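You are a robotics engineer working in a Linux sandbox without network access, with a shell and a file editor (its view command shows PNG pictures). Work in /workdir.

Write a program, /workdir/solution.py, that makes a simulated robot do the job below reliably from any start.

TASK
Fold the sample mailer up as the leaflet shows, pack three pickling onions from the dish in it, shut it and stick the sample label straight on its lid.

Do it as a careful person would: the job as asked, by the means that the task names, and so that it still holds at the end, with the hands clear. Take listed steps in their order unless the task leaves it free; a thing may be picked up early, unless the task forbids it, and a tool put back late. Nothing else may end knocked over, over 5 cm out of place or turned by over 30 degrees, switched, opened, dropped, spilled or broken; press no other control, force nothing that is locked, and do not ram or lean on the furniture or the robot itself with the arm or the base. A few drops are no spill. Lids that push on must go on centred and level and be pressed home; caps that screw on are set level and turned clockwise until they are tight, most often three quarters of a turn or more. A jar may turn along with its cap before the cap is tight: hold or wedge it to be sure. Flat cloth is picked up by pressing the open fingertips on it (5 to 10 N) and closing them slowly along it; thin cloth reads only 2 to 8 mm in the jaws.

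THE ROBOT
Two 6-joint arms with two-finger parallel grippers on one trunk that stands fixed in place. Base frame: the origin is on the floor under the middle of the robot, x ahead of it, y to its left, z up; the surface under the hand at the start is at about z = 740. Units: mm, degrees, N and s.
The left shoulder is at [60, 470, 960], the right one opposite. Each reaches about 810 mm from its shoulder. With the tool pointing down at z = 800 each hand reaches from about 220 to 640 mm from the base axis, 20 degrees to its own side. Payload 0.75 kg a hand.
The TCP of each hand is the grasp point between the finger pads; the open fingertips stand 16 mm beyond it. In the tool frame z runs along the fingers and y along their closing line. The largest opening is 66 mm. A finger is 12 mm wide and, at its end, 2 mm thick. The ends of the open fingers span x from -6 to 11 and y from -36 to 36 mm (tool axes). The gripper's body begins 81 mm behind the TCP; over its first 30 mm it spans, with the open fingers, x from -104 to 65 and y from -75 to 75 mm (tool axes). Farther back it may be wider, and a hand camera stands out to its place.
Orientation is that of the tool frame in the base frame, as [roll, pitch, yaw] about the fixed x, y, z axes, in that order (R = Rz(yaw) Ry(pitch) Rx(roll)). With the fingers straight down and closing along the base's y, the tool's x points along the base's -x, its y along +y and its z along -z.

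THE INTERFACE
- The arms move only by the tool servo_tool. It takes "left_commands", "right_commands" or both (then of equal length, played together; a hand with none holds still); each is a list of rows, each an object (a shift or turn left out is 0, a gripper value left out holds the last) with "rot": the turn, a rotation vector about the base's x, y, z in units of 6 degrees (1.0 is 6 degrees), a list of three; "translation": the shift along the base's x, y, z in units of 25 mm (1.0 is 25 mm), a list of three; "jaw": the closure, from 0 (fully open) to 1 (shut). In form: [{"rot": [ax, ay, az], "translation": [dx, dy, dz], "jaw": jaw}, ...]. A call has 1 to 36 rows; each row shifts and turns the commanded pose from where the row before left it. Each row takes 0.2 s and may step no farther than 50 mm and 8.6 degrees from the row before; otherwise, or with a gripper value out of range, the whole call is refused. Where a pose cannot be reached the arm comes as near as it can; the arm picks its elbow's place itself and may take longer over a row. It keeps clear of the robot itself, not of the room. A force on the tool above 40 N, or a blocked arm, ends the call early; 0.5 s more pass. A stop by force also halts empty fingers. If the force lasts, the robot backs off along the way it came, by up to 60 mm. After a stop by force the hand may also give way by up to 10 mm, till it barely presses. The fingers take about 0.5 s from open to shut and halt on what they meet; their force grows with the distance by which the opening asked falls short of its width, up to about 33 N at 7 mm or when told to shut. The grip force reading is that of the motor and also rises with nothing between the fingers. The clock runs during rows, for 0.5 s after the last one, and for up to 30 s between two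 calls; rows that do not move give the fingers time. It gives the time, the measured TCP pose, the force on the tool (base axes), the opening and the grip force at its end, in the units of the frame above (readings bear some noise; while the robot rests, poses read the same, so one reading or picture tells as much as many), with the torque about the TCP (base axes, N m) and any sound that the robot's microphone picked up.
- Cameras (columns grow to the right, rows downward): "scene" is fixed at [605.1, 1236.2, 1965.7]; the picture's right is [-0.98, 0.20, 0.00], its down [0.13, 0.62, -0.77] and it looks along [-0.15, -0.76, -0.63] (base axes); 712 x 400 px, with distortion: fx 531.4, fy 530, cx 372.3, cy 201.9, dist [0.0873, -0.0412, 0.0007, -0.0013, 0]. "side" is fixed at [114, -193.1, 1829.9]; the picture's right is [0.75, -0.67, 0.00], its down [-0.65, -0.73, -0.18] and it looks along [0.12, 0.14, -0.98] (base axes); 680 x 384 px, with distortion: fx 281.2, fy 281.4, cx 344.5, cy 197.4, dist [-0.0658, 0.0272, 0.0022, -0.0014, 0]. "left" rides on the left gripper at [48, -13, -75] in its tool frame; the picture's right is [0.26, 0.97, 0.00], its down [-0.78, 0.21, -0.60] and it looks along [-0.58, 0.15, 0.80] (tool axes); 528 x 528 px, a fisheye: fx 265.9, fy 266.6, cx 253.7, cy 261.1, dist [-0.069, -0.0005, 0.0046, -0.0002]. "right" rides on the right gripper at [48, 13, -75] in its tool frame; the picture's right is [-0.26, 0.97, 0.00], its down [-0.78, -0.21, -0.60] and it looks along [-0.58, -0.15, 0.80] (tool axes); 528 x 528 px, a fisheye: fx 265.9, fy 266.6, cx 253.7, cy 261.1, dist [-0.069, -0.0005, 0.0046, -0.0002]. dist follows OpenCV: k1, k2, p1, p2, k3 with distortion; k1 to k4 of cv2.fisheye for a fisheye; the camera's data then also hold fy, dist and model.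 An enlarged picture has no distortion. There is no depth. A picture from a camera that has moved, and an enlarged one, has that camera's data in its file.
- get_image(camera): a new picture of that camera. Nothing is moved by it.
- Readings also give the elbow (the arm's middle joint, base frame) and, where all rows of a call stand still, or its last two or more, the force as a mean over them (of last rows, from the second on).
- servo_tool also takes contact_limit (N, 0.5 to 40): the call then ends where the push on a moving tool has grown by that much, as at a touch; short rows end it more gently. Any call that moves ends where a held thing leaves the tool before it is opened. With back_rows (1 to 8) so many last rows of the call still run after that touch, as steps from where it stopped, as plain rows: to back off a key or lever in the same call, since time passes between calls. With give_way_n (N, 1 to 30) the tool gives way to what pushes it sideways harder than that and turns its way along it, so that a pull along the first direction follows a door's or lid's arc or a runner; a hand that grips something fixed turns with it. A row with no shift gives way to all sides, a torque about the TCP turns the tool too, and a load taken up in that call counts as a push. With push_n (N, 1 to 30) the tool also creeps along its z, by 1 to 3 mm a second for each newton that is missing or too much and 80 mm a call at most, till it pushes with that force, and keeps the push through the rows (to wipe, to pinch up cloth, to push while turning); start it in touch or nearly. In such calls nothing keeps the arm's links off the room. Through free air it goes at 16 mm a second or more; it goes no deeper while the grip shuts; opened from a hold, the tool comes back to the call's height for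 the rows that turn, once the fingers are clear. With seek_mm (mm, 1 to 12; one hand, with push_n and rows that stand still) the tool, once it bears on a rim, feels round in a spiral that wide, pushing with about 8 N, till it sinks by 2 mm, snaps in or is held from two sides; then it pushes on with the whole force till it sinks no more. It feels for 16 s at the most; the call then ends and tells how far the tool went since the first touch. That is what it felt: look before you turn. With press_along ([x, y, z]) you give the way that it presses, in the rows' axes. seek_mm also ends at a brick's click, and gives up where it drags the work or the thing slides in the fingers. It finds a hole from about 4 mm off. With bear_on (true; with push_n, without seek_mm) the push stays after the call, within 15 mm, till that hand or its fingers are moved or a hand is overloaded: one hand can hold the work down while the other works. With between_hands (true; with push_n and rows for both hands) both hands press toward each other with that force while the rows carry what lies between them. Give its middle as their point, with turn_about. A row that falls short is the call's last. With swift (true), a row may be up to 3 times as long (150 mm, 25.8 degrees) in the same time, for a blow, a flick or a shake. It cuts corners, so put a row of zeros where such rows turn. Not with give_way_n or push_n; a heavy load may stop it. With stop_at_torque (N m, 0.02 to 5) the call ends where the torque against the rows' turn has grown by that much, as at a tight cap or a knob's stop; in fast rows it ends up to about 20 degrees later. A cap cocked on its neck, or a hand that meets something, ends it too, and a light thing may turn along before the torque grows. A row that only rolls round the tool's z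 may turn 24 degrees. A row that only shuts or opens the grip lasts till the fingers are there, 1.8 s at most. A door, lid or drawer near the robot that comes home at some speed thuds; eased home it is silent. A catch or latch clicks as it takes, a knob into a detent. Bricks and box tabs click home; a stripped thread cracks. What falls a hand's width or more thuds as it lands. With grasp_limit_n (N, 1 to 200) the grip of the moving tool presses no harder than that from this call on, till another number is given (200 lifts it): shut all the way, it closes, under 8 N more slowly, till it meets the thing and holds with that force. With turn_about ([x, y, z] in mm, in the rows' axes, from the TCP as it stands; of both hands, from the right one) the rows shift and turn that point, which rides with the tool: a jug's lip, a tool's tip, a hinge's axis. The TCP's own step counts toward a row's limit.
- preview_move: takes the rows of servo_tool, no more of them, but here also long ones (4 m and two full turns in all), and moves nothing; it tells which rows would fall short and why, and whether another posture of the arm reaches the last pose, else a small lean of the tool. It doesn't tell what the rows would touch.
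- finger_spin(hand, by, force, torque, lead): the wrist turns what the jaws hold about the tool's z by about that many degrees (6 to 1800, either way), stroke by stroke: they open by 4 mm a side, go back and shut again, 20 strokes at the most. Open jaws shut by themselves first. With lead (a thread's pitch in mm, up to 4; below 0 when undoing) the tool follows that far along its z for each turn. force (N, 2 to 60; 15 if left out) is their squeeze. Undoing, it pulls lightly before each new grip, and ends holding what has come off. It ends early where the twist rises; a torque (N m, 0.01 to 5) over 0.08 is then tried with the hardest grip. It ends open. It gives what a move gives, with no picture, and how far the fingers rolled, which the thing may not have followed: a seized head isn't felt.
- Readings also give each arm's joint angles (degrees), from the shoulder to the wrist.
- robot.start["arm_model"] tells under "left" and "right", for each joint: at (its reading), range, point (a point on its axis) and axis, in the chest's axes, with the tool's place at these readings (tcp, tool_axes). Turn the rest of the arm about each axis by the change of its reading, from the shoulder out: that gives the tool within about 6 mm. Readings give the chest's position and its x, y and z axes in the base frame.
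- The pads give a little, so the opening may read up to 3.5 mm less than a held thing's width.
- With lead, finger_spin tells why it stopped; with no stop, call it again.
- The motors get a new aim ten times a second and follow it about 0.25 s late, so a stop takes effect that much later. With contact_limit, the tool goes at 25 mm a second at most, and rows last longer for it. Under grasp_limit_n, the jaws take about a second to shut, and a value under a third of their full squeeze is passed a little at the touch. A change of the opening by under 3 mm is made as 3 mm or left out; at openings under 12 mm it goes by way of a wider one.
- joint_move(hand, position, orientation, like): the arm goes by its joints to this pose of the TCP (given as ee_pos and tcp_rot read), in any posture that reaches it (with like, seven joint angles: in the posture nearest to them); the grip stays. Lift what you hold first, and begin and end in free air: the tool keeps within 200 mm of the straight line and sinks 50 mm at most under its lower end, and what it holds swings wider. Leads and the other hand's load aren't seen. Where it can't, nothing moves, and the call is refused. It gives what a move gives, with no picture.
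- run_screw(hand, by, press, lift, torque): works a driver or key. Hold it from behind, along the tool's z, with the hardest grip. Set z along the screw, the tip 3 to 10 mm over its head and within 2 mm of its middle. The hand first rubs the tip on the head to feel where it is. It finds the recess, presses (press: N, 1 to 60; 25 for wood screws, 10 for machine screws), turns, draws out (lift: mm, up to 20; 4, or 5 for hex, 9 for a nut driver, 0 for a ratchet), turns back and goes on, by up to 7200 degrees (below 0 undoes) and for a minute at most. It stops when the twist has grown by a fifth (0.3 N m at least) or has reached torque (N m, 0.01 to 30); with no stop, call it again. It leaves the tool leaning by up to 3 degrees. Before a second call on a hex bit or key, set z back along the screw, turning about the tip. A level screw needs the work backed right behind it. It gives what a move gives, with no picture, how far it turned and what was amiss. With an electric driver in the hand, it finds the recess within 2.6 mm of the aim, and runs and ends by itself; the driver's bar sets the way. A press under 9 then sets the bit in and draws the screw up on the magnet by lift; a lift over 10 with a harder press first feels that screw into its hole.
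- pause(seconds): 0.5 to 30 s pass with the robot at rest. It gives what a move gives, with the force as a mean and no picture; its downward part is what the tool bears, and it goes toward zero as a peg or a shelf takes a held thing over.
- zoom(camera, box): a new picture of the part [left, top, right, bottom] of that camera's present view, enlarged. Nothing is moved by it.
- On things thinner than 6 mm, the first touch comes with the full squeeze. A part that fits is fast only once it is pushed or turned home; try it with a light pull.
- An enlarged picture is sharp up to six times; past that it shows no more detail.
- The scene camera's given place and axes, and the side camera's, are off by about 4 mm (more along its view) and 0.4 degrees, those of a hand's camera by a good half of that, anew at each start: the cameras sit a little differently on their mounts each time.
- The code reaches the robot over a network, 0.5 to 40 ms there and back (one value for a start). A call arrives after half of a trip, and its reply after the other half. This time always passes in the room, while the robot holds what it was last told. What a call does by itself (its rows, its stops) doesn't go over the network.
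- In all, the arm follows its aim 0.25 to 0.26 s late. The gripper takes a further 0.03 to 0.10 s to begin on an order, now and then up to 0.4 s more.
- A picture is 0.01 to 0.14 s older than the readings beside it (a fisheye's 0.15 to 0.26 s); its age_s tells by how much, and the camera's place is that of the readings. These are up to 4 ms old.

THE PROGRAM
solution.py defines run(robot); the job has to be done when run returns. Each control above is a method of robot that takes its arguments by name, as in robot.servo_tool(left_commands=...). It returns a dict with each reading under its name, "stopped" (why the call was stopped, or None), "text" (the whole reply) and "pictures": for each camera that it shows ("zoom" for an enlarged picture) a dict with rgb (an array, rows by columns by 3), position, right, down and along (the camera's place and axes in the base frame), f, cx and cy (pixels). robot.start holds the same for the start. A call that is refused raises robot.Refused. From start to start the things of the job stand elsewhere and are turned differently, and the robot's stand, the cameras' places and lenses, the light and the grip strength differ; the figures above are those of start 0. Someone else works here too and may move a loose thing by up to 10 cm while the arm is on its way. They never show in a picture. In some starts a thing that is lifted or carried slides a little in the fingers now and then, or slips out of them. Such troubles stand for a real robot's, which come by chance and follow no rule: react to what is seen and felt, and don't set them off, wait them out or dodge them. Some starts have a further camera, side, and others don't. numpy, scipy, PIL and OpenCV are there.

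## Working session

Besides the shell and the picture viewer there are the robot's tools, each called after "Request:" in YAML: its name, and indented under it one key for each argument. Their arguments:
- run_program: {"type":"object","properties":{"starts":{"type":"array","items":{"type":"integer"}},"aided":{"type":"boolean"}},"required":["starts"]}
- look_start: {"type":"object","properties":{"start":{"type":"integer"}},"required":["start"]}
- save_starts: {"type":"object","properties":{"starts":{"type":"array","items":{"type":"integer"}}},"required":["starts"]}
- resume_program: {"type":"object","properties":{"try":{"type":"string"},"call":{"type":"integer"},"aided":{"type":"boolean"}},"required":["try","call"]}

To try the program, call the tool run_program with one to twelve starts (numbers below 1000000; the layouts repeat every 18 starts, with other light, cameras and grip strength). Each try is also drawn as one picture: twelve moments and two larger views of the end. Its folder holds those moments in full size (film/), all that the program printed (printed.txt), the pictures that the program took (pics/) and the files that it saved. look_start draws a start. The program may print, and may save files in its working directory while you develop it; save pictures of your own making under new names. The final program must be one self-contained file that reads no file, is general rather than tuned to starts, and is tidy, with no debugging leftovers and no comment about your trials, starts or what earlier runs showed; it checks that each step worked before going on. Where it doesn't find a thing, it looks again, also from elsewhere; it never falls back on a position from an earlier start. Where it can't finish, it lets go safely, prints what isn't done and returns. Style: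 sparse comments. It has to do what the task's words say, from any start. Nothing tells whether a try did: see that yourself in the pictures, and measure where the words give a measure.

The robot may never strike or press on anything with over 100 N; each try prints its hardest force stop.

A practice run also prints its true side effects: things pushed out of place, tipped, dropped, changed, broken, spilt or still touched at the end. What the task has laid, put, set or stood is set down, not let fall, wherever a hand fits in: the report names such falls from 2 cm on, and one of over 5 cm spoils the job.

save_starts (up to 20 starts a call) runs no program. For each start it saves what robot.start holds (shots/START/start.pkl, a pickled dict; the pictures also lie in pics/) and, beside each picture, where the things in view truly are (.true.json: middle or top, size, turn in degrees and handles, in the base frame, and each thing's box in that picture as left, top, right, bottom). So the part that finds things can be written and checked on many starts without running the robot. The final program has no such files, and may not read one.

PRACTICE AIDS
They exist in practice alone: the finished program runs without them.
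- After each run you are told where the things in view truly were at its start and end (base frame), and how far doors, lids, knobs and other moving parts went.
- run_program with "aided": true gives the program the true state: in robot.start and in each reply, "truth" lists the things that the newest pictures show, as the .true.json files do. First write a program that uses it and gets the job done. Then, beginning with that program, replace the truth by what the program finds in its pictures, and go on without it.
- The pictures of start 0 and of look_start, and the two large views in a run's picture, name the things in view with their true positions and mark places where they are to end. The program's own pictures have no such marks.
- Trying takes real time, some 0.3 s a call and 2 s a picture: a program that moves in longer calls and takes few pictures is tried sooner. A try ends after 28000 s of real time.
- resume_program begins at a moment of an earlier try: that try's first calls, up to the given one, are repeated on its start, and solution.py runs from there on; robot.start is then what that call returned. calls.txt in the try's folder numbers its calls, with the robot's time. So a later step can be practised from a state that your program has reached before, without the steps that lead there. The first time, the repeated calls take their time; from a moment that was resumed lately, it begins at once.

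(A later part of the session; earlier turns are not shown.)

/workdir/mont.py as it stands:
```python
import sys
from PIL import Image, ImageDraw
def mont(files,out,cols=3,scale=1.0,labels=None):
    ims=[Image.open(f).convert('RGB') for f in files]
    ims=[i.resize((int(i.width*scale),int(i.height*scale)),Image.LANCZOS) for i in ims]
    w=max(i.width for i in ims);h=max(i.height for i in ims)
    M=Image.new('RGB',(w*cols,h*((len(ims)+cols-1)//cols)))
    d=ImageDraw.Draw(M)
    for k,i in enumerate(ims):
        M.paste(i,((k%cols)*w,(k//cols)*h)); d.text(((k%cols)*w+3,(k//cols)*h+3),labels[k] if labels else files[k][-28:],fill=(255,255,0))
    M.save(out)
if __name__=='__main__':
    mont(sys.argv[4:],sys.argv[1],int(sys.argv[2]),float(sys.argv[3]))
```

```bash
cd /workdir; cat src/h_fold.py
```

```text
def suffix(side):
    return "R" if side > 0 else "L"


def arc(a, r):
    """A point at that angle and distance from a side wall's foot."""
    return 98.3 + r * cos(a), 1.5 + r * sin(a)


class Folder(Bench):
    """The folds of the leaflet. Creases spring back by nearly half, so each is bent well past square."""

    def steady(self, side):
        """Holds the mailer by its base, between the raised walls."""
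        self.hold(side, (36, -5), lean(23, -15), Y, height=90)

    def pin_base(self, gap=6):
        """Holds the base near the back wall, where the front wall won't reach."""
        self.hold(-1, (-28, 24), lean(34), Y, height=90, gap=gap)

    def pin_strip(self):
        """Holds the mailer by its flat left strip, clear of the walls that fold over the base."""
        self.hold(-1, (189, 8), lean(25, 17), facing(25, 17, 90), height=100)

    def wall_pose(self, end, a, r, u, roll, heading=0.0, tilt=58.0, force=0.0, gap=66.0):
        """The right hand's lower finger outside the back (end 1) or front wall, at an angle and a distance from its foot."""
        flip, out, inward = vec(1, end, 1), vec(0, cos(a), sin(a)), vec(0, -sin(a), cos(a))
        T = self.tool(1, flip * (vec(u, 56.5, 1.5) + r * out - 2 * inward), flip * lean(tilt, heading),
                      vec(0, -cos(roll), -end * sin(roll)), flip * vec(0, sin(roll), -cos(roll)), gap)
        return T, 1 - gap / 66, self.along(1, force * flip * inward)

    def lift_back(self):
        """Bends the lid's right wing off the table, slips a finger under it, and raises lid and back wall."""
        rig, hand, at = self.rig, self.hand(1), partial(self.wall_pose, 1)
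        self.travel({hand: (self.tool(1, vec(150, 60, 70), lean(10)), 0)})
        self.hold(-1, (30, 180), lean(35), force=14)
        self.scoop(1, (87.3, 187), (1, 0), 55.2, 30, 4.5)
        self.lift_off(-1)
        self.look(wingR=(0, 20))
        self.hold(-1, (51, -12), lean(46, -15), facing(46, -15, 12))
        self.go(1, at(3, 130, 160, 0)[0], 0)
        rig.move({hand: [at(1.5, 130, 150, 0), at(1.5, 130, 130, 0), at(4, 130, 110, 0)]}, speed=6)
        rig.move({hand: [at(12, 128, 95, 10), at(25, 125, 82, 25), at(45, 120, 75, 45, 5), at(70, 115, 70, 70, 10),
                         at(98, 110, 70, 90, 12)]}, speed=6, spin=4)
        self.expect(back=48)
        rig.move({hand: [at(70, 115, 70, 70, 10), at(40, 120, 70, 50, 5)]}, speed=8)
        rig.fly({hand: [at(38, 115, 175, 50, 5)]}, speed=15)
        self.lift_off(-1)
        self.look(back=(0, 70))

    def behind_back(self, u):
        a = self.mailer.angles["back"] - 14
        return self.wall_pose(1, a, 108, u, a + 10, 8)

    def straddle_back(self, u):
        """Brings the right hand's fingers to either side of the lid."""
        self.go(1, self.behind_back(180)[0], 0)
        self.rig.fly({self.hand(1): [self.behind_back(u)]}, speed=15)

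    def crease_back(self, hard):
        """Turns the back wall over toward the base, and presses it if it is to stand upright."""
        rig, hand, at = self.rig, self.hand(1), partial(self.wall_pose, 1)
        self.straddle_back(70)
        over = [at(95, 96, 70, 90, 12), at(120, 84, 72, 100, 25, 52, 1), at(140 if hard else 130, 73, 76, 106, 33, 47, 2)]
        self.expect(back=130)
        rig.move({hand: over}, speed=6, spin=4)
        if hard:
            self.bear(hand, [at(a, 68, 76, 106, 35, 46, 5) for a in np.arange(150, 175, 3)])
        rep(self, 'over', 'wingR', 'backearR', 'lid', 'back')
        self.expect(back=85 if hard else 65)
        rig.move({hand: [(T, 0, np.zeros(3)) for T, _, _ in over[::-1]] + [self.behind_back(u) for u in (70, 180)]}, speed=10)
        self.look(back=(40, 100), backearL=(-30, 0), backearR=(-30, 0))

    def rock(self):
        """Tips the mailer back by its lid, which lifts all of its front off the table. Tells the way back."""
        rig, hand = self.rig, self.hand(-1)

        def at(a):
            return self.tool(-1, vec(55, 50.5 + 130 * cos(a), 1.5 + 130 * sin(a)), lean(40, -50), facing(40, -50, -90))

        first = self.mailer.angles["back"]
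        self.go(-1, at(first + 9), 1, 120)
        a = first - 16
        for _ in range(5):
            rig.move({hand: [at(a)]}, speed=5)
            self.expect(back=a - 4)
            self.look(back=(a - 14, first), tilt=(0, 28))
            if 12.5 < self.mailer.angles["tilt"] < 21:
                return [at(a + 12), at(first + 12)]
            a = max(a + self.mailer.angles["tilt"] - 17, 25)
        raise Failed("the mailer won't tip back")

    def lift_front(self):
        """Slips a finger under the tipped front wall, presses the base back down and raises the wall."""
        rig, hand, at = self.rig, self.hand(1), partial(self.wall_pose, -1)
        release = self.rock()
        self.go(1, at(18, 56, 156, 3, 0, 62)[0], 0)
        rig.move({hand: [at(20, 48, 110, 8, 0, 66), at(22, 45, 78, 14, 0, 66)]}, speed=10)
        rep(self, 'under', 'front', 'back', pic=(60, -60, 30))
        rig.move({self.hand(-1): release}, speed=8)
        rep(self, 'released', 'front', 'back', pic=(60, -60, 30))
        self.expect(back=self.mailer.angles["back"] + self.mailer.angles["tilt"], tilt=0)
        self.pin_base(20)
        rep(self, 'pressed', 'front', 'back', 'frontearR', pic=(60, -60, 30))
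        self.look(front=(0, 40), frontearR=(0, 40), back=(45, 80))
        rig.move({hand: [at(30, 46, 76, 28, 0, 65), at(45, 48, 74, 45, 5, 62)]}, speed=5, spin=4)

    def straddle_front(self):
        at, a = partial(self.wall_pose, -1), min(self.mailer.angles["front"] - 18, 62)
        self.go(1, at(a, 85, 72, a + 14, 5)[0], 0, 110)
        self.rig.fly({self.hand(1): [at(a, 50, 72, a + 14, 5)]}, speed=12)

    def crease_front(self):
        """Turns the front wall, which the right hand straddles, over onto the base and presses it."""
        rig, hand, at = self.rig, self.hand(1), partial(self.wall_pose, -1)
        over = [at(70, 50, 72, 72, 10), at(95, 50, 72, 88, 12), at(120, 51, 72, 84, 16, 54, 1, 50), at(140, 52, 72, 78, 18, 49, 3, 40)]
        self.expect(front=145)
        rig.move({hand: over}, speed=5, spin=4)
        self.bear(hand, [at(a, 53, 72, 76, 18, 48, 5, 40) for a in np.arange(150, 178, 3)])
        rep(self, 'over', 'front', 'back', 'frontearR', pic=(60, -60, 30))
        self.expect(front=86)
        rig.move({hand: [(T, jaw, np.zeros(3)) for T, jaw, _ in over[:0:-1]] + [at(66, r, 72, 80, 5) for r in (50, 90)]}, speed=10)
        self.look(front=(40, 100), frontearL=(-30, 0), frontearR=(-30, 10))

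    def ear(self, side, end, force):
        """end is 1 at the back wall and -1 at the front wall."""
        rig, hand = self.rig, self.hand(side)
        name = ("back" if end > 0 else "front") + "ear" + suffix(side)

        def at(a, r, w, force=0.0):
            out, inward = vec(cos(a), -end * sin(a), 0), vec(-sin(a), -end * cos(a), 0)
            tip = vec(95, end * 58.5, w) + r * out - (3 + 6 * abs(cos(a))) * inward
            heading = np.interp(a, (30, 110), (-10, -17 - 7 * end))
            T = self.tool(side, tip, lean(46, heading), facing(46, heading, 0))
            return T, 1, self.along(side, force * (inward - 0.3 * Z))

        first = self.mailer.angles[name] - 24
        self.go(side, at(first, 65, 58)[0], 1, height=58)
        rig.fly({hand: [at(first, 45, 32)[0]]})
        self.expect(**{name: 130})
        path = [at(a, r, w, 0.02 * a) for a, r, w in ((0, 42, 28), (30, 42, 24), (55, 40, 18), (80, 38, 13), (105, 38, 11), (130, 38, 11))
                if a > first]
        rig.move({hand: path + [at(150 + force, 38, 11, force)]}, speed=6)
        rig.wait(1)
        self.fresh = 1
        rep(self, name, name, 'front', 'back')
        self.fresh = 0
        self.expect(**{name: 84})
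        rig.move({hand: [at(a, r, w) for a, r, w in ((125, 40, 12), (100, 42, 16), (70, 48, 25), (45, 60, 35), (35, 72, 58))]}, speed=10)
        self.look(**{name: (0, 100), "back" if end > 0 else "front": (65, 95)})

    def right_up(self):
        """Folding the ears leaves the walls leaning out; a nudge brings them back to where they were creased."""
        rig, hand = self.rig, self.hand(1)

        def front(a, force=0.0):
            return self.tool(1, vec(62, -60.5 - 52 * cos(a), 52 * sin(a)), lean(20, -40)), 1, self.along(1, force * Y)

        clear = self.mailer.angles["front"] - 22
        self.go(1, front(clear)[0], 1, 90)
        rig.move({hand: [front(86, 2), front(clear)]}, speed=4)
        self.expect(front=85)
        self.straddle_back(70)
        rig.move({hand: [self.wall_pose(1, 97, 100, 70, 90, 12)]}, speed=6, spin=4)
        rep(self, 'nudged', 'front', 'back')
        self.expect(back=85)
        rig.move({hand: [self.behind_back(70), self.behind_back(180)]}, speed=10)
        self.look(front=(60, 95), back=(60, 95))

    def roll_pose(self, side, u, w, tilt, gap, pitch=0.0, inward=0.0, down=0.0):
        """The tip of the finger that is nearer the mailer's middle; the jaws lie across a side wall."""
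        T = self.tool(side, vec(u, pitch / 3 - 5, w), turn(X, pitch) @ lean(tilt), -Y, -X, gap)
        return T, 1 - gap / 66, self.along(side, -vec(inward, 0, down))

    def loosen(self, side):
        """Bends a side strip off the table and sweeps it upright once."""
        rig, hand, s = self.rig, self.hand(side), suffix(side)
        for v in (0, -5, 5, 0):
            self.scoop(side, (166.6, v), (1, 0), 67.7, 66, 4.5, height=75)
            self.look(**{"inner" + s: (0, 50), "top" + s: (0, 30)})
            if self.mailer.angles["inner" + s] + self.mailer.angles["top" + s] > 22:
                break
        else:
            raise Failed("a side wall won't come off the table")

        def ramp(u, w, tilt, force=0):
            return self.tool(side, vec(u, 0, w), lean(tilt), -Y, X), 0, self.along(side, -force * X)

        rig.fly({hand: [ramp(238, 55, 12), ramp(232, 14, 16)]})
        rig.move({hand: [ramp(207, 14, 28, 1)] + [ramp(*arc(a, 100), 28, 1) for a in range(15, 91, 15)]}, speed=6)
        rep(self, 'swept', 'outer' + s, 'top' + s, 'inner' + s)
        rig.move({hand: [ramp(*p) for p in ((*arc(70, 106), 25), (170, 95, 20), (200, 140, 15), (235, 140, 15))]}, speed=14)
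        self.look(**{"outer" + s: (0, 50), "inner" + s: (10, 60)})

    def roll(self, side):
        """Rolls a loosened strip over the ears and squeezes it till its tabs are in their slots."""
        rig, hand, s = self.rig, self.hand(side), suffix(side)
        N = ('outer' + s, 'top' + s, 'inner' + s, 'front', 'back')

        def path(*points):
            return {hand: [self.roll_pose(side, *p) for p in points]}

        rig.fly(path((225, 130, 25, 30), (215, 62, 38, 30), (195, 52, 38, 30), (*arc(28, 88), 38, 30)), within=1.5)
        rep(self, 'out', *N)
        rig.move(path((*arc(40, 74), 38, 30, 0, 1), (*arc(60, 74), 38, 45, 0, 1), (*arc(80, 74), 33, 58, 0, 2),
                      (97, 75, 30, 58, 0, 3)), speed=4, spin=4)
        rep(self, 'up', *N)
        # Pressing close to the inner crease makes the top crease give instead.
        for p in ((93, 74, 30, 58, 0, 3, 2), (90, 71, 30, 58, 0, 3, 4), (88, 67, 28, 58, 5, 2, 5),
                  (87, 63, 25, 58, 10, 1, 5), (86, 58, 20, 58, 16, 0, 4)):
            rig.move(path(p, p), speed=3, spin=4)
            rep(self, 'break', *N)
        rig.move(path((76, 50, 14, 50, 22), (60, 34, 10, 48, 26), (56, 18, 10, 48, 26)), speed=4, spin=4)
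        rep(self, 'wide', *N)
        rig.clicks = 0
        for u, tilt, gap in ((62, 8, 38), (72, 5, 28), (80, 2, 20), (87, 0, 13), (91, 0, 4)):
            rig.move(path(*[(u, 17, tilt, gap, 26)] * 3), speed=4, grasp_limit_n=25)
            rep(self, 'pinch %.0f' % hand.width, *N)
        for down in (6, 12, 18):
            if not rig.clicks:
                rig.move(path(*[(91, 17 - down / 3, 0, 0, 26, 0, down)] * 3), grasp_limit_n=200)
                rep(self, 'down %.0f %s' % (hand.width, hand.force), *N)
        rig.move(path((91, 17, 0, 0, 26), *[(80, 17, 0, 32, 26)] * 4), speed=8, grasp_limit_n=200)
        rep(self, 'open', *N, pic=(side * 70, 0, 40), size=200)
        rig.move(path((80, 95, 0, 32, 26)), speed=8)
        rep(self, 'off', *N, pic=(side * 70, 0, 40), size=200)
        self.expect(**{"outer" + s: 90, "top" + s: 82, "inner" + s: 98})
        return rig.clicks > 0

    def carry(self, side, place):
        """Takes the mailer by a finished side wall, slides it to a place and holds it down there."""
        rig, hand = self.rig, self.hand(side)
        self.go(side, *self.roll_pose(side, 74, 90, 0, 40, 26)[:2], 110)
        rig.fly({hand: [self.roll_pose(side, 74, 30, 0, 40, 26)]}, within=1.5)
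        rig.move({hand: [self.roll_pose(side, 92, 30, 0, 4, 26)] * 5}, grasp_limit_n=15)
        self.mailer.place = np.array(place, float)
        rig.fly({hand: [self.roll_pose(side, 92, 30, 0, 4, 26)]}, speed=15, within=1.5)
        rig.move({hand: [(hand.aimed, 1, -14 * Z)] * 2}, grasp_limit_n=200)

    def let_go(self, side):
        rig, hand = self.rig, self.hand(side)
        rig.move({hand: [(hand.aimed, None, np.zeros(3))] + [self.roll_pose(side, 74, 30, 0, 40, 26)] * 3})
        rig.fly({hand: [self.roll_pose(side, 74, 95, 0, 40, 26)]})
```

```bash
cd /workdir; cat src/i_pack.py src/j_label.py
```

```text
class Packer(Folder):
    """The onions and the lid."""

    def loose_onions(self, shots):
        inside = inv(self.mailer.T)
        return [p for p in find_onions(shots, self.mailer) if np.any(np.abs(apply(inside, p)[:2]) > (100, 60))]

    def grasp_pose(self, hand, middle, across):
        """An upright hand over an onion, closing along a way, with its camera on the side that the wrist allows."""
        for camera in sorted((np.cross(Z, across), np.cross(across, Z)), key=lambda d: d @ vec(1, -hand.side, 0)):
            T = pose(aim(-Z, camera), middle + 4 * Z)
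            try:
                hand.posture(T), hand.posture(shifted(T, 90 * Z))
                return T
            except OutOfReach:
                continue
        raise OutOfReach("an onion lies out of reach")

    def pick(self, middle, across):
        """Takes up an onion, following it if it has been moved. Tells if it is in the hand."""
        rig, hand = self.rig, self.hand(-1)
        for _ in range(3):
            self.go(-1, shifted(self.grasp_pose(hand, middle, across), 75 * Z), 0.1, 100)
            seen = self.loose_onions([rig.shot(hand.name)])
            if not seen:
                return False
            middle, last = min(seen, key=lambda p: np.linalg.norm(p - middle)), middle
            log("onion", last, middle, [t['centre'] for t in rig.robot.get_image(camera=hand.name).get('truth', []) if t['name'] == 'pickling onion'])
            if np.linalg.norm(middle - last) < 20:
                break
        T = self.grasp_pose(hand, middle, across)
        rig.fly({hand: [shifted(T, 40 * Z)]}, within=1.5)
        rig.move({hand: [T]}, speed=10)
        rig.move({hand: [(T, 1)] * 8}, grasp_limit_n=6)
        log("grip", hand.width, rig.reply['left_grasp_force'], (hand.T - T)[:3, 3])
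        rig.move({hand: [shifted(T, 80 * Z)]}, speed=16)
        return 28 < hand.width < 56

    def put(self, u, v):
        """Sets the onion in the left hand on the mailer's floor. Tells if it was still in the hand."""
        rig, hand = self.rig, self.hand(-1)
        T = self.tool(-1, vec(u, v, 14), turn(X, 20) @ lean(-u / 4.5), Y)
        self.go(-1, shifted(T, 85 * Z), 1, 105)
        held = 28 < hand.width < 56
        if held:
            rig.fly({hand: [shifted(T, 12 * Z)]}, speed=12, within=2)
            rig.move({hand: [T]}, speed=4)
            rep(self, 'set %s' % (hand.T - T)[:3, 3], pic=(0, 0, 30), size=200, cams=('side',))
        rig.move({hand: [(hand.aimed, 1 - min(hand.width + 11, 66) / 66)] * 4}, grasp_limit_n=200)
        rig.move({hand: [shifted(T, 85 * Z)]}, speed=12)
        return held

    def on_lid(self, side, u, s, n, tilt, gap, finger=False):
        """Jaws across the lid; s runs up from its hinge and n out of its inner face. finger: the tip on that side is meant."""
        F = panel_frames(self.mailer.angles)["lid"]
        back, camera = F[:3, :3] @ vec(sin(tilt), cos(tilt), 0), F[:3, :3] @ vec(-cos(tilt), sin(tilt), 0)
        return self.tool(side, apply(F, (u, 121.4 + s, n)), back, camera, F[:3, 2] if finger else None, gap), 1 - gap / 66

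    def hold_lid(self):
        rig, hand, at = self.rig, self.hand(-1), partial(self.on_lid, -1)
        self.go(-1, *at(170, 100, 0, 75, 50))
        rig.fly({hand: [at(70, 72, 0, 75, 50)]}, speed=15, within=1.5)
        rig.move({hand: [at(70, 72, 0, 75, 0)] * 4}, grasp_limit_n=200)

    def flap_path(self, side, hinge, out, tilt, force=0.0):
        """One finger sweeps a flap of the lid round to its inner face while the other passes behind the lid."""
        return [(*self.on_lid(side, *vec(*hinge) + d * vec(*out), n, tilt, 66, True), self.along(side, -force * push * Y))
                for d, n, push in ((75, -20, 0), (40, -20, 0), (40, 10, 1), (36, 33, 1), (24, 43, 1), (6, 47, 0.7), (-14, 42, 0.3), (-30, 31, 0))]

    def crease_flap(self, side, hinge, out, tilt, gap):
        rig, hand, path = self.rig, self.hand(side), self.flap_path(side, hinge, out, tilt, 2.0)
        self.go(side, *path[0][:2])
        rig.fly({hand: [path[1]]}, speed=15)
        for p in path[2:]:
            rig.move({hand: [p]}, speed=6)
            rep(self, 'swept %s %s' % tuple(self.mailer.T[:3, :3].T @ (h.T - h.aimed)[:3, 3] for h in rig.hands), 'wingL', 'wingR', 'tuck', 'lid')
        tip = vec(*hinge) - 36 * vec(*out)
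        rig.move({hand: [self.on_lid(side, *tip, n, tilt, g) for n, g in ((-2, 52), (2, 38), (gap / 2 + 2, gap + 12), *[(gap / 2, gap)] * 4)]},
                 speed=4, grasp_limit_n=15)
        rep(self, 'squeezed %.1f' % hand.width, 'wingL', 'wingR', 'tuck', 'lid', 'back', pic=(0, 40, 130))

    def leave_flap(self, side, hinge, out, tilt):
        rig, hand, path = self.rig, self.hand(side), self.flap_path(side, hinge, out, tilt)
        clear = self.on_lid(side, *vec(*hinge) + 75 * vec(*out), 36, tilt, 66, True)
        rig.move({hand: [(hand.aimed, 0)] * 2 + path[:3:-1] + [clear]}, speed=8, grasp_limit_n=200)
        rep(self, 'left', 'wingL', 'wingR', 'tuck', 'lid', 'back')

    def crease_lid(self):
        rig, tuck, wing = self.rig, ((35, 109.8), (0, 1), 30), ((87.3, 60), (1, 0), 60)
        self.hold_lid()
        self.crease_flap(1, *tuck, 22)
        self.leave_flap(1, *tuck)
        self.expect(tuck=80)
        self.crease_flap(1, *wing, 0)
        self.expect(wingR=170)
        rig.move({self.hand(-1): [self.on_lid(-1, 70, 72, 0, 75, 50)] * 3 + [self.on_lid(-1, 170, 100, 0, 75, 50)]}, speed=12)
        self.crease_flap(-1, *wing, 0)
        self.expect(wingR=90, wingL=90)
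        self.leave_flap(-1, *wing)
        self.leave_flap(1, *wing)

    def corner_pose(self, lid, tuck, s, r=28):
        """One fingertip on the lid, s from its hinge, and the other on the tuck flap."""
        frames = panel_frames({**self.mailer.angles, "lid": lid, "tuck": tuck})
        rear, front = apply(frames["lid"], (15, 121.4 + s, -2)), apply(frames["tuck"], (15, 231.2 + r, -2))
        gap = np.linalg.norm(rear - front)
        back = np.cross(X, rear - front) / gap * cos(20) + X * sin(20)
        return self.tool(1, (rear + front) / 2, back, X), 1 - gap / 66

    def shut(self):
        rig, hand = self.rig, self.hand(1)
        N = ('lid', 'tuck', 'back', 'front', 'wingL', 'wingR')
        lid = self.mailer.angles["lid"]
        T, _ = self.corner_pose(lid, 120, 96)
        self.go(1, shifted(T, 60 * Z), 1 - 56 / 66, 200)
        rig.fly({hand: [shifted(T, 30 * Z)]}, within=1.5)
        rig.move({hand: [shifted(T, 15 * Z), (T, 1 - 44 / 66)]}, speed=5)
        rep(self, 'down', *N, pic=(0, 0, 110))
        for a, t, s in ((lid, 120, 96), (15, 120, 94), (30, 120, 91), (45, 120, 88), (56, 120, 86), (66, 118, 84)):
            rig.move({hand: [self.corner_pose(a, t, s)] * 2}, speed=5, spin=4)
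            rep(self, 'arc %s' % (self.mailer.T[:3, :3].T @ (hand.T - hand.aimed)[:3, 3]), *N, pic=(0, 0, 110) if a > 40 else None)

        def on_top(a, pitch, gap):
            at = apply(panel_frames({**self.mailer.angles, "lid": a})["lid"], (15, 205, -2))
            return self.tool(1, at, turn(X, pitch) @ lean(20), X, Y, gap), 1 - gap / 66

        for a, pitch, gap in ((68, 30, 44), (72, 20, 60), (82, 10, 66), (91, 5, 66), (95, 5, 66)):
            rig.move({hand: [on_top(a, pitch, gap)] * 2}, speed=4, spin=4)
            rep(self, 'top %s' % (self.mailer.T[:3, :3].T @ (hand.T - hand.aimed)[:3, 3]), *N, pic=(0, 0, 70) if a in (68, 95) else None)
        self.lift_off(1)
        self.expect(lid=90, tuck=90)


class Labeller(Packer):
    """The label: its free end is curled up between upright fingers, then it is laid on the lid."""

    def find_label(self):
        """Where the label lies on its feeder."""
        rig, hand = self.rig, self.hand(1)
        for at in ((340, -385, 940), (400, -330, 980), (300, -440, 960)):
            self.go(1, pose(aim(-Z, -X), at), 0)
            shots = [rig.shot(hand.name)]
            if (place := spot_label(shots)) is not None:
                place, clear = fit_label(shots, place)
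                log("label", place, round(clear, 2))
                if clear > 0.2:
                    return place
        raise Failed("there is no label on the feeder")

    def take_label(self):
        rig, hand = self.rig, self.hand(1)
        place = self.find_label()
        L = label_frame(place)
        self.go(1, L @ pose(aim(-Z, -Y), (10, 45, 60)), 0)
        place, clear = fit_label([rig.shot(hand.name)], place, reach=6)
        log("label", place, round(clear, 2))
        L = label_frame(place)

        def at(along, up, gap=66.0, tilt=8):
            """The tip of the finger on the robot's side, measured from the label's free end."""
            R = aim(-lean(-tilt), -Y)
            return L @ pose(R, vec(along - 45, 0, up) - R @ (2, -np.sign(R[0, 1]) * gap / 2, 16)), 1 - gap / 66

        def show(tag):
            t = [t for t in rig.robot.get_image(camera='right')['truth'] if t['name'] == 'sample label']
            log(tag, L[:3, :3].T @ (hand.T - hand.aimed)[:3, 3], hand.width, hand.force, [(k['centre'], k['yaw'], k['tilt'], k['foot_top_z']) for k in t])
            snap(rig, tag, apply(L, (-25, 0, 10)), 90, ('scene',))
            s = rig.shot('right');im = s.rgb[120:400, 80:430].copy();snap.n += 1;cv2.imwrite(f'snap/{snap.n:03d}_r.png', im[..., ::-1])

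        self.go(1, *at(-5, 20), 100)
        self.land({hand: at(-5, -9.2)[0]}, 3)
        rig.move({hand: [(*at(-4, -8), np.zeros(3))] * 2}, speed=3)
        show('low')
        rig.move({hand: [at(1, -6), at(5, -2)]}, speed=2)
        show('edge')
        rig.move({hand: [at(11, 4), at(17, 9)]}, speed=2)
        show('curl')
        rig.move({hand: [at(17, 9, gap) for gap in (58, 50, 42, 34, 26, 18, 10, 0, 0, 0)]}, speed=4, grasp_limit_n=200)
        show('pinch')
        rig.move({hand: [at(40, 35, 0)]}, speed=4)
        show('peel')
        rig.move({hand: [at(85, 85, 0), at(95, 110, 0)]}, speed=5)
        show('off')

    def lay_label(self, free=63):
        rig, hand, top = self.rig, self.hand(1), 67.5

        def at(v, w, slope=50, gap=0):
            """The lower fingertip, measured from where the label's far end is to lie."""
            return self.tool(1, vec(15, 45 + v, top + w), lean(90 - slope, -90), X, -Y, gap), 1 - gap / 66

        def show(tag):
            t = [t for c in ('side', 'left') for t in rig.robot.get_image(camera=c)['truth'] if t['name'] in ('sample label', 'sample mailer')]
            log(tag, self.mailer.T[:3, :3].T @ (hand.T - hand.aimed)[:3, 3], hand.width, *{str([k[n] for n in k if n not in ('name', 'size', 'box')]) for k in t})
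            snap(rig, tag, apply(self.mailer.T, (15, 0, 80)), 110, ('scene',))

        self.go(1, *at(-free * cos(50), free * sin(50) + 20), 170)
        show('over')
        rig.fly({hand: [at(-free * cos(50), free * sin(50) + 4)]}, within=1)
        show('near')
        for a in (46, 35, 22, 8):
            rig.move({hand: [at(-(free - 1.5) * cos(a), (free - 1.5) * sin(a))] * 2}, speed=3)
            show('lay')
        T = self.tool(-1, vec(-15, 22, top), lean(52, 15), facing(52, 15, 90))
        self.go(-1, shifted(T, 22 * Z), 1, 120)
        self.touch({self.hand(-1): T}, 6)
        show('held')
        rig.move({hand: [at(1.5 - free, 7, 50, gap) for gap in (7, 14, 20, 20)]})
        show('open')
        for d in (8, 20, 45):
            rig.move({hand: [at(-d - free, 8, 50, 20)] * 2}, speed=3)
            show('pull')
        self.lift_off(-1)
        self.park(1, -1, height=120)
        show('end')
```

```bash
cd /workdir; cat exp/dev.py; for e in 27 28 29 30 31 33 34; do echo "## e$e"; cat exp/e$e.py; done; cat last.sh mk.sh; cat dry.py
```

```text
import pickle, os
LOG = None
def log(*a):
    global LOG
    if LOG is None:
        LOG = open('log.txt', 'w')
    print(*[np.round(x,1) if isinstance(x,(float,np.floating)) else x for x in a], file=LOG, flush=True)
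np.set_printoptions(precision=1, suppress=True, linewidth=200)
TRUE_NAMES = {'front wall':'front','back wall':'back','lid':'lid','tuck flap':'tuck'}
for _s,_S in (('left','L'),('right','R')):
    for _a,_b in (('outer wall','outer'),('wall top','top'),('inner wall','inner'),('front ear','frontear'),('back ear','backear'),('lid wing','wing')):
        TRUE_NAMES[_s+' '+_a]=_b+_S
def truth(reply):
    out={}
    for t in reply.get('truth',[]):
        if t['name']=='sample mailer': out['at']=(*t['centre'],t['yaw'],t['tilt']);out['tilt']=t['tilt']
        elif 'now' in t: out[TRUE_NAMES[t['name'][14:]]]=t['now']
    return out
def snap(g,tag,P=None,size=260,cams=('scene',),say=False):
    from PIL import Image
    out={}
    for cam in cams:
        if cam in ('left','right'):
            r=g.robot.get_image(camera=cam);im=r['pictures'][cam]['rgb']
        else:
            v=View(g.views[cam]);c=v.project(P);s=size*v.f[0]/np.linalg.norm(P-v.T[:3,3])
            h,w=v.rgb.shape[:2]
            box=[max(0,c[0]-s*.7),max(0,c[1]-s*.5),min(w,c[0]+s*.7),min(h,c[1]+s*.5)]
            r=g.robot.zoom(camera=cam,box=[int(b) for b in box]);im=r['pictures']['zoom']['rgb']
        im=np.ascontiguousarray(im);cv2.putText(im,tag,(5,18),0,.6,(255,255,0),1,cv2.LINE_AA)
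        snap.n=getattr(snap,'n',0)+1
        os.makedirs('snap',exist_ok=True);Image.fromarray(im).save(f'snap/{snap.n:03d}_{tag}_{cam}.png')
        out.update(truth(r))
    if say: log('  ',tag,out)
    return out
def save(g,M,name):
    r=g.robot;g.robot=None
    def flat(o): return {k:v for k,v in o.__dict__.items()}
    pickle.dump(dict(views=g.views,M=flat(M),src={k:flat(v) for k,v in g.sources.items()}),open(name+'.pkl','wb'))
    g.robot=r;log('saved',name,'t',g.reply['time'])
def restore(robot,path):
    d=pickle.load(open(path,'rb'))
    g=Rig.__new__(Rig);g.robot=robot;g.clicks=0;g.views=d['views'];g.sources={}
    for k,v in d['src'].items():
        c=Hand if k in('left','right') else FixedCamera
        o=c.__new__(c);o.__dict__.update(v);g.sources[k]=o
    g.left,g.right=g.sources['left'],g.sources['right'];g.hands=(g.left,g.right)
    M=Mailer(0,0,0);M.__dict__.update(d['M']);M.angles.setdefault('tilt',0.0);g.fixed={n:View(p) for n,p in g.views.items() if n not in('left','right')}
    g.wait()
    return g,M
TIP=vec(2,0,17)
def tipat(M,p,z,x,tip=TIP):
    R=aim(vec(*z),vec(*x));return M.T@pose(R,vec(*p)-R@tip)
def tip(M,h,tip=TIP): return apply(inv(M.T)@h.T,tip)
def mf(M,h): return M.T[:3,:3].T@h.force
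def follow(g,M,T0):
    """dev: shift M by the true change of place since T0 (truth 'at')"""
    a=truth(g.reply).get('at')
    if a is None: return T0
    M.place=M.place+vec(a[0]-T0[0],a[1]-T0[1],a[3]-T0[3]);return a
BODY={'rail':((-25,-77,-112),(25,77,-82)),'cam':((40,-32,-100),(65,32,-75)),'lump':((-104,-27,-150),(-30,27,-105)),'wrist':((-35,-35,-235),(35,35,-112))}
def _pts(lo,hi):
    g=np.stack(np.meshgrid(*[np.linspace(a,b,max(2,int((b-a)/12)+1)) for a,b in zip(lo,hi)],indexing='ij'),-1).reshape(-1,3)
    return g[np.any((g==lo)|(g==hi),1)]
BPTS=np.vstack([_pts(*b) for b in BODY.values()])
def bdist(T,P):
    q=apply(inv(T),P);best=(1e9,'',0)
    for n,(lo,hi) in BODY.items():
        d=np.maximum(lo-q,q-hi);d=np.linalg.norm(np.maximum(d,0),axis=1)+np.minimum(d.max(1),0)
        if d.min()<best[0]: best=(d.min(),n,d.argmin())
    return best
def near_things(b,limit=12):
    g=b.rig;out=[];M=b.mailer.copy();M.angles.update({k:v for k,v in getattr(b,'seen',{}).items() if k!='at'})
    F=M.frames()[EDGE_PANEL];E=np.einsum('kij,kj->ki',F[:,:3,:3],EDGE_AT)+F[:,:3,3]
    for h in g.hands:
        P=apply(h.T,BPTS);n=h.name[0]
        d=np.maximum(P[:,0]-175,np.maximum(P[:,2]-850,805-P[:,2])).min()
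        if d<limit: out.append(f'{n}:platform {d:.0f}')
        if P[:,2].min()-TABLE<limit: out.append(f'{n}:table {P[:,2].min()-TABLE:.0f}')
        d,part,k=bdist(h.T,E)
        if d<limit: out.append(f'{n}:{part}-{list(PANELS)[EDGE_PANEL[k]]} {d:.0f}')
    d=bdist(g.left.T,apply(g.right.T,BPTS))
    if d[0]<40: out.append(f'hands {d[0]:.0f}')
    return ' '.join(out)
def rep(b,tag,*names,pic=None,cams=('scene',),size=330):
    """dev: log truth; pic -> snapshot"""
    if not hasattr(b,'seen'): b.seen={}
    b.seen.update(truth(b.rig.reply))
    if 'side' in b.rig.views and names and getattr(b,'fresh',0): b.seen.update(truth(b.rig.robot.get_image(camera='side')))
    if pic is not None: b.seen.update(snap(b.rig,tag,apply(b.mailer.T,pic),size,cams))
    log(tag,' '.join(f'{n}={b.seen.get(n,np.nan):.0f}' for n in names),'at',[int(a) for a in b.seen.get('at',[])],near_things(b))
def sync(b):
    """dev: place the model by the truth"""
    for c in ('scene','side'):
        if c in b.rig.views: b.seen.update(truth(b.rig.robot.get_image(camera=c)))
    a=b.seen['at'];b.mailer.place=vec(a[0],a[1],a[3])+b.bias
    b.mailer.angles.update({k:v for k,v in b.seen.items() if k!='at'})
def load(robot,path,cls):
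    g,M=restore(robot,path);b=cls(g,M);b.seen={}
    d=pickle.load(open(path,'rb'))
    b.bias=d.get('bias',0);b.__dict__.update(d.get('extra',{}))
    if not b.around: b.around={'dish':box_points((250,250,740),(450,300,786)),'feeder':box_points((290,-500,740),(420,-395,816)),'leaflet':box_points((620,-150,740),(660,150,950))}
    return b
def keep(b,name):
    save(b.rig,b.mailer,name);d=pickle.load(open(name+'.pkl','rb'));d['bias']=0
    d['extra']={k:v for k,v in b.__dict__.items() if k not in('rig','mailer','seen','bias')};pickle.dump(d,open(name+'.pkl','wb'))
def where(b,h,tag,T=None,pic=None):
    T=h.aimed if T is None else T
    t=truth(b.rig.reply);at=t.pop('at',[])
    log('   ',tag,'err',b.mailer.T[:3,:3].T@(h.T-T)[:3,3],'w',h.width,'g',b.rig.reply.get(h.name+'_grasp_force'),[int(a) for a in at],' '.join(f'{k}={v:.0f}' for k,v in t.items() if abs(v)>1.5 and k[:3] in('inn','top','out','win')))
    if getattr(b,'pics',0): snap(b.rig,tag,h.T[:3,3],90,b.pics)
def ears(b):
    r=b.rig.robot.get_image(camera='side' if 'side' in b.rig.views else 'scene')
    log('   ears',{t['name'][14:-4]:(t['centre'][2]-740,t['now']) for t in r['truth'] if t['name'].endswith(' ear')})
def close_up(b,cam,P,half,tag):
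    from PIL import Image
    g=b.rig;s=g.shot(cam);P=apply(b.mailer.T,P);c=s.project(P);r=half*s.f[0]/np.linalg.norm(P-s.T[:3,3])
    rr=g.robot.zoom(camera=cam,box=[int(max(0,c[0]-r)),int(max(0,c[1]-r)),int(min(527,c[0]+r)),int(min(527,c[1]+r))]);im=np.ascontiguousarray(rr['pictures']['zoom']['rgb'])
    cv2.putText(im,tag,(5,18),0,.6,(255,255,0),1,cv2.LINE_AA);snap.n=getattr(snap,'n',0)+1
    os.makedirs('snap',exist_ok=True);Image.fromarray(im).save(f'snap/{snap.n:03d}_{tag}_{cam}.png')
def sounds(g): return [l for l in g.reply['text'].split('\n') if 'sound' in l.lower() or 'click' in l]
def heard(r):
    if r.get('heard'): log('HEARD',r['heard'])

FRESH={}
def seen(r):
    FRESH.update(truth(r));return r
def looked(b,shots,names):
    M=b.mailer;t=dict(FRESH);FRESH.clear();a=t.get('at');looked.n=getattr(looked,'n',0)+1
    if not hasattr(b,'seen'): b.seen={}
    b.seen.update(t)
    import traceback;st=[f.name for f in traceback.extract_stack() if f.filename.endswith('solution.py')]
    off=[f'{k}={M.angles[k]:.0f}/{t.get(k,np.nan):.0f}'+(f'~{M.doubt[k]:.0f}' if k in names else '') for k in M.angles if k in names or abs(M.angles[k]-t.get(k,M.angles[k]))>5]
    log(f'look{looked.n}',st[-3],M.place.round().astype(int),'err',M.place-vec(a[0],a[1],a[3]) if a else '?','sup %.0f'%M.support,*off)
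    os.makedirs('looks',exist_ok=True)
    pickle.dump(dict(M=M.__dict__,t=t,shots=[{k:(cv2.imencode('.png',v)[1] if k=='rgb' else v) for k,v in s.__dict__.items() if k in('rgb','T','f','c','k','fisheye','start','pivot','basis','sigma','error','given','state')}|{'src':[n for n,v in b.rig.sources.items() if v is s.source][0]} for s in shots],src={k:v.__dict__ for k,v in b.rig.sources.items()}),open(f'looks/{looked.n}.pkl','wb'))
## e27

def need(ok):
    if not ok and not globals().get('DRY'): raise Failed('dev check')
def run(robot):
    b=load(robot,'/workdir/runs/100_start7/s4.pkl',Folder);g=b.rig;L,R=g.hands;A=lambda n:b.mailer.angles[n]
    b.lift_front();b.crease_front()
    if A('front')<83: b.straddle_front();b.crease_front()
    need(A('front')>75);b.lift_off(-1);b.pin_strip();b.look()
    b.crease_back(True)
    b.rise([R],120);b.lift_off(-1);b.park(-1,1);b.look();keep(b,'s6');need(A('front')>65)
    b.steady(1);b.ear(-1,-1,3);b.ear(-1,1,3);b.lift_off(1);b.park(-1,1)
    b.steady(-1);b.ear(1,-1,3);b.ear(1,1,3);b.right_up();b.lift_off(-1);b.park(1,-1);b.look();keep(b,'s7')
## e28

def run(robot):
    b=load(robot,'/workdir/runs/103_start7/s8.pkl',Folder);g=b.rig;L,R=g.hands;A=lambda n:b.mailer.angles[n]
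    b.carry(-1,(405,55,-90));b.look()
    b.loosen(1);b.roll(1);b.let_go(-1);b.park(-1,1);b.look(outerR=(40,100));keep(b,'s9')
    rep(b,'end','outerL','topL','innerL','outerR','topR','innerR','front','back',pic=(0,0,30),cams=('scene','side'))
## e29

def run(robot):
    b=load(robot,'/workdir/runs/104_start7/s9.pkl',Packer);g=b.rig;L,R=g.hands;A=lambda n:b.mailer.angles[n]
    b.expect(topL=81,topR=81,innerL=99,innerR=99)
    b.carry(-1,(345,10,-90));b.let_go(-1);b.park(-1,1);b.look()
    if globals().get('DRY'): on=[vec(272,278,763),vec(348,272,763),vec(424,277,763)];b.loose_onions=lambda s:on;g.shot=lambda *a:0;g.robot=type('r',(),dict(get_image=lambda **k:{}));g.reply['left_grasp_force']=0;Hand.width=property(lambda s:40,lambda s,v:0)
    else: on=b.loose_onions(b.views()+[g.shot(n) for n in g.fixed])
    log(on);on.sort(key=lambda p:p[0]);across=unit(on[-1]-on[0])
    for p,(u,v) in zip(on,((-45,16),(45,16),(0,-5))):
        log(b.pick(p,across),b.put(u,v))
    b.park(-1);b.look();keep(b,'s10');log([apply(inv(b.mailer.T),p) for p in find_onions(b.views(),b.mailer)])
    rep(b,'end','front','back','lid',pic=(0,0,30),cams=('side',))
## e30

def run(robot):
    b=load(robot,'/workdir/runs/105_start7/s10.pkl',Packer);g=b.rig;L,R=g.hands;A=lambda n:b.mailer.angles[n]
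    b.fresh=1;b.crease_lid()
    b.park(-1,1);b.look(wingL=(50,110),wingR=(50,110),tuck=(40,110),lid=(-10,40));keep(b,'s11')
    rep(b,'end','front','back','lid',pic=(0,0,90),cams=('side','scene'))
## e31

def run(robot):
    b=load(robot,'/workdir/runs/107_start7/s11.pkl',Packer);g=b.rig;L,R=g.hands;A=lambda n:b.mailer.angles[n]
    b.fresh=1;b.shut()
    b.park(-1,1);b.look(lid=(40,95));keep(b,'s12')
    rep(b,'end','front','back','lid','tuck',pic=(0,0,60),cams=('side','scene'))
## e33

def run(robot):
    b=load(robot,'/workdir/runs/108_start7/s12.pkl',Labeller);g=b.rig;L,R=g.hands;A=lambda n:b.mailer.angles[n]
    b.take_label();keep(b,'s13')
## e34

def run(robot):
    b=load(robot,'/workdir/runs/110_start7/s13.pkl',Labeller);g=b.rig;L,R=g.hands;A=lambda n:b.mailer.angles[n]
    if globals().get('DRY'): g.robot=type('r',(),dict(get_image=lambda **k:{'truth':[]}))
    b.lay_label();keep(b,'s14')
#!/bin/bash
cd /workdir; d=${D:-$(ls -dt runs/*/ | head -1)}; echo $d; cat $d/log.txt | grep -v "${V:-^zzz}" | cut -c1-${W:-220} | tail -${N:-60}; tail -2 $d/printed.txt
if [ -d $d/snap ]; then python3 mont.py v/a.png ${1:-3} ${2:-0.9} $d/snap/*.png; else python3 -c "from PIL import Image;Image.new('RGB',(8,8)).save('v/a.png')"; fi
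grep -h '^saved' $d/log.txt | while read a n b t; do echo "$n -> call $(grep " $t s " $d/calls.txt | tail -1)"; done
#!/bin/bash
cd /workdir; cat src/*.py "$@" > solution.py; cat src/*.py > lib.py; python3 -c "import ast;ast.parse(open('solution.py').read())"
"""kinematic dry run of solution.py: catches reach errors and logs clearances"""
import sys,os,traceback,pickle,numpy as np
sys.path.insert(0,'/workdir');import clr
os.makedirs('/tmp/dry',exist_ok=True);os.chdir('/tmp/dry')
import solution as S
S.LOG=sys.stdout;LIM=float(os.environ.get('LIM',6));B=[];LAST={}
def play(self,rows,**o):
    b=B[0];M=b.mailer;C=clr.cloud([M.angles]);C=(S.apply(M.T,C[0]),C[1]);worst={};notes=[]
    def note(k,d): worst[k]=min(worst.get(k,999),d)
    for h,p in rows.items():
        Q=np.array([h.goal]+[r[0] for r in p]);d=np.abs(np.diff(Q,axis=0)).max()
        if d>22 or np.abs(Q[:,4]).min()<14: notes.append(f'{h.name} step {d:.0f} q6 {np.abs(Q[:,4]).min():.0f}')
        if np.abs(Q[:,5]).max()>165: notes.append(f'{h.name} q7 {np.abs(Q[:,5]).max():.0f}')
    n=len(next(iter(rows.values())))
    for k in sorted(set(list(range(0,n,2))+[n-1])):
        for h,p in rows.items(): h.goal,h.jaw,h.push=p[k];h.q=h.goal.copy();h.read=h.chain(h.q)[0];h.width=66*(1-h.jaw)
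        for h in self.hands:
            T=h.T;c=h.name[0]+':';A=S.apply(T,clr.body(h.width)[3]);Bd=S.apply(T,clr.body(h.width)[4])
            d,part,i=clr.dist(T,h.width,C[0],0,4)
            if part: note(c+part+'-'+C[1][i],d-1.5)
            d,part,i=clr.dist(T,h.width,C[0],4)
            if part: note(c+'fing-'+C[1][i],d-1.5)
            note(c+'platform',np.maximum(A[:,0]-175,np.maximum(A[:,2]-850,805-A[:,2])).min());note(c+'table',Bd[:,2].min()-743)
            U=S.apply(S.inv(M.T),A);note(c+'feeder',np.maximum(320-U[:,0],U[:,2]-78).min());note(c+'onions',np.hypot(np.maximum(U[:,0]+302,0),U[:,2]-24).min()-23)
        note('hands',clr.dist(self.left.T,self.left.width,A[::2])[0]-15)
    bad=[f'{k} {d:.0f}' for k,d in worst.items() if d<min(LIM,LAST.get(k,99)-2)]+notes;LAST.clear();LAST.update(worst)
    if bad:
        st=[f for f in traceback.extract_stack() if f.filename.endswith('solution.py')]
        print('  !','>'.join(f.name for f in st[1:] if f.name not in('fly','move')),st[min(1,len(st)-1)].lineno,', '.join(bad))
S.Bench.look=lambda b,**k:b.mailer.angles.update({n:v for n,v in eval(os.environ.get("SYNC","{}")).items() if n in k}) or 0
S.Bench.bring=lambda b,p,*a:setattr(b.mailer,"place",np.array(p,float))
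S.Rig.play=play;S.Rig.wait=lambda *a:None;S.Hand.learn_lag=lambda *a:None
S.Bench.touch=lambda self,goals,force,gap=6:(self.rig.move({h:[T] for h,T in goals.items()}),[0]*len(goals))[1]
S.log=lambda *a:None;S.snap=lambda *a,**k:{};S.truth=lambda r:{};S.sync=lambda b:b.mailer.angles.update(eval(os.environ.get("SYNC","{}")));S.keep=lambda *a:None;S.ears=S.where=S.rep=lambda *a,**k:None
def load(robot,path,cls):
    g,M=S.restore(robot,path);g.reply={};b=cls(g,M);b.seen={};b.bias=0
    b.__dict__.update(pickle.load(open(path,'rb')).get('extra',{}));B.append(b);b.mailer.angles.update(eval(os.environ.get('ANG','{}')));return b
S.load=load;S.DRY=True
try: S.run(None)
except Exception as e:
    tb=traceback.extract_tb(sys.exc_info()[2]);print('FAIL',repr(e));[print('  ',f.lineno,f.line[:110]) for f in tb[1:4]+tb[-1:]]
```

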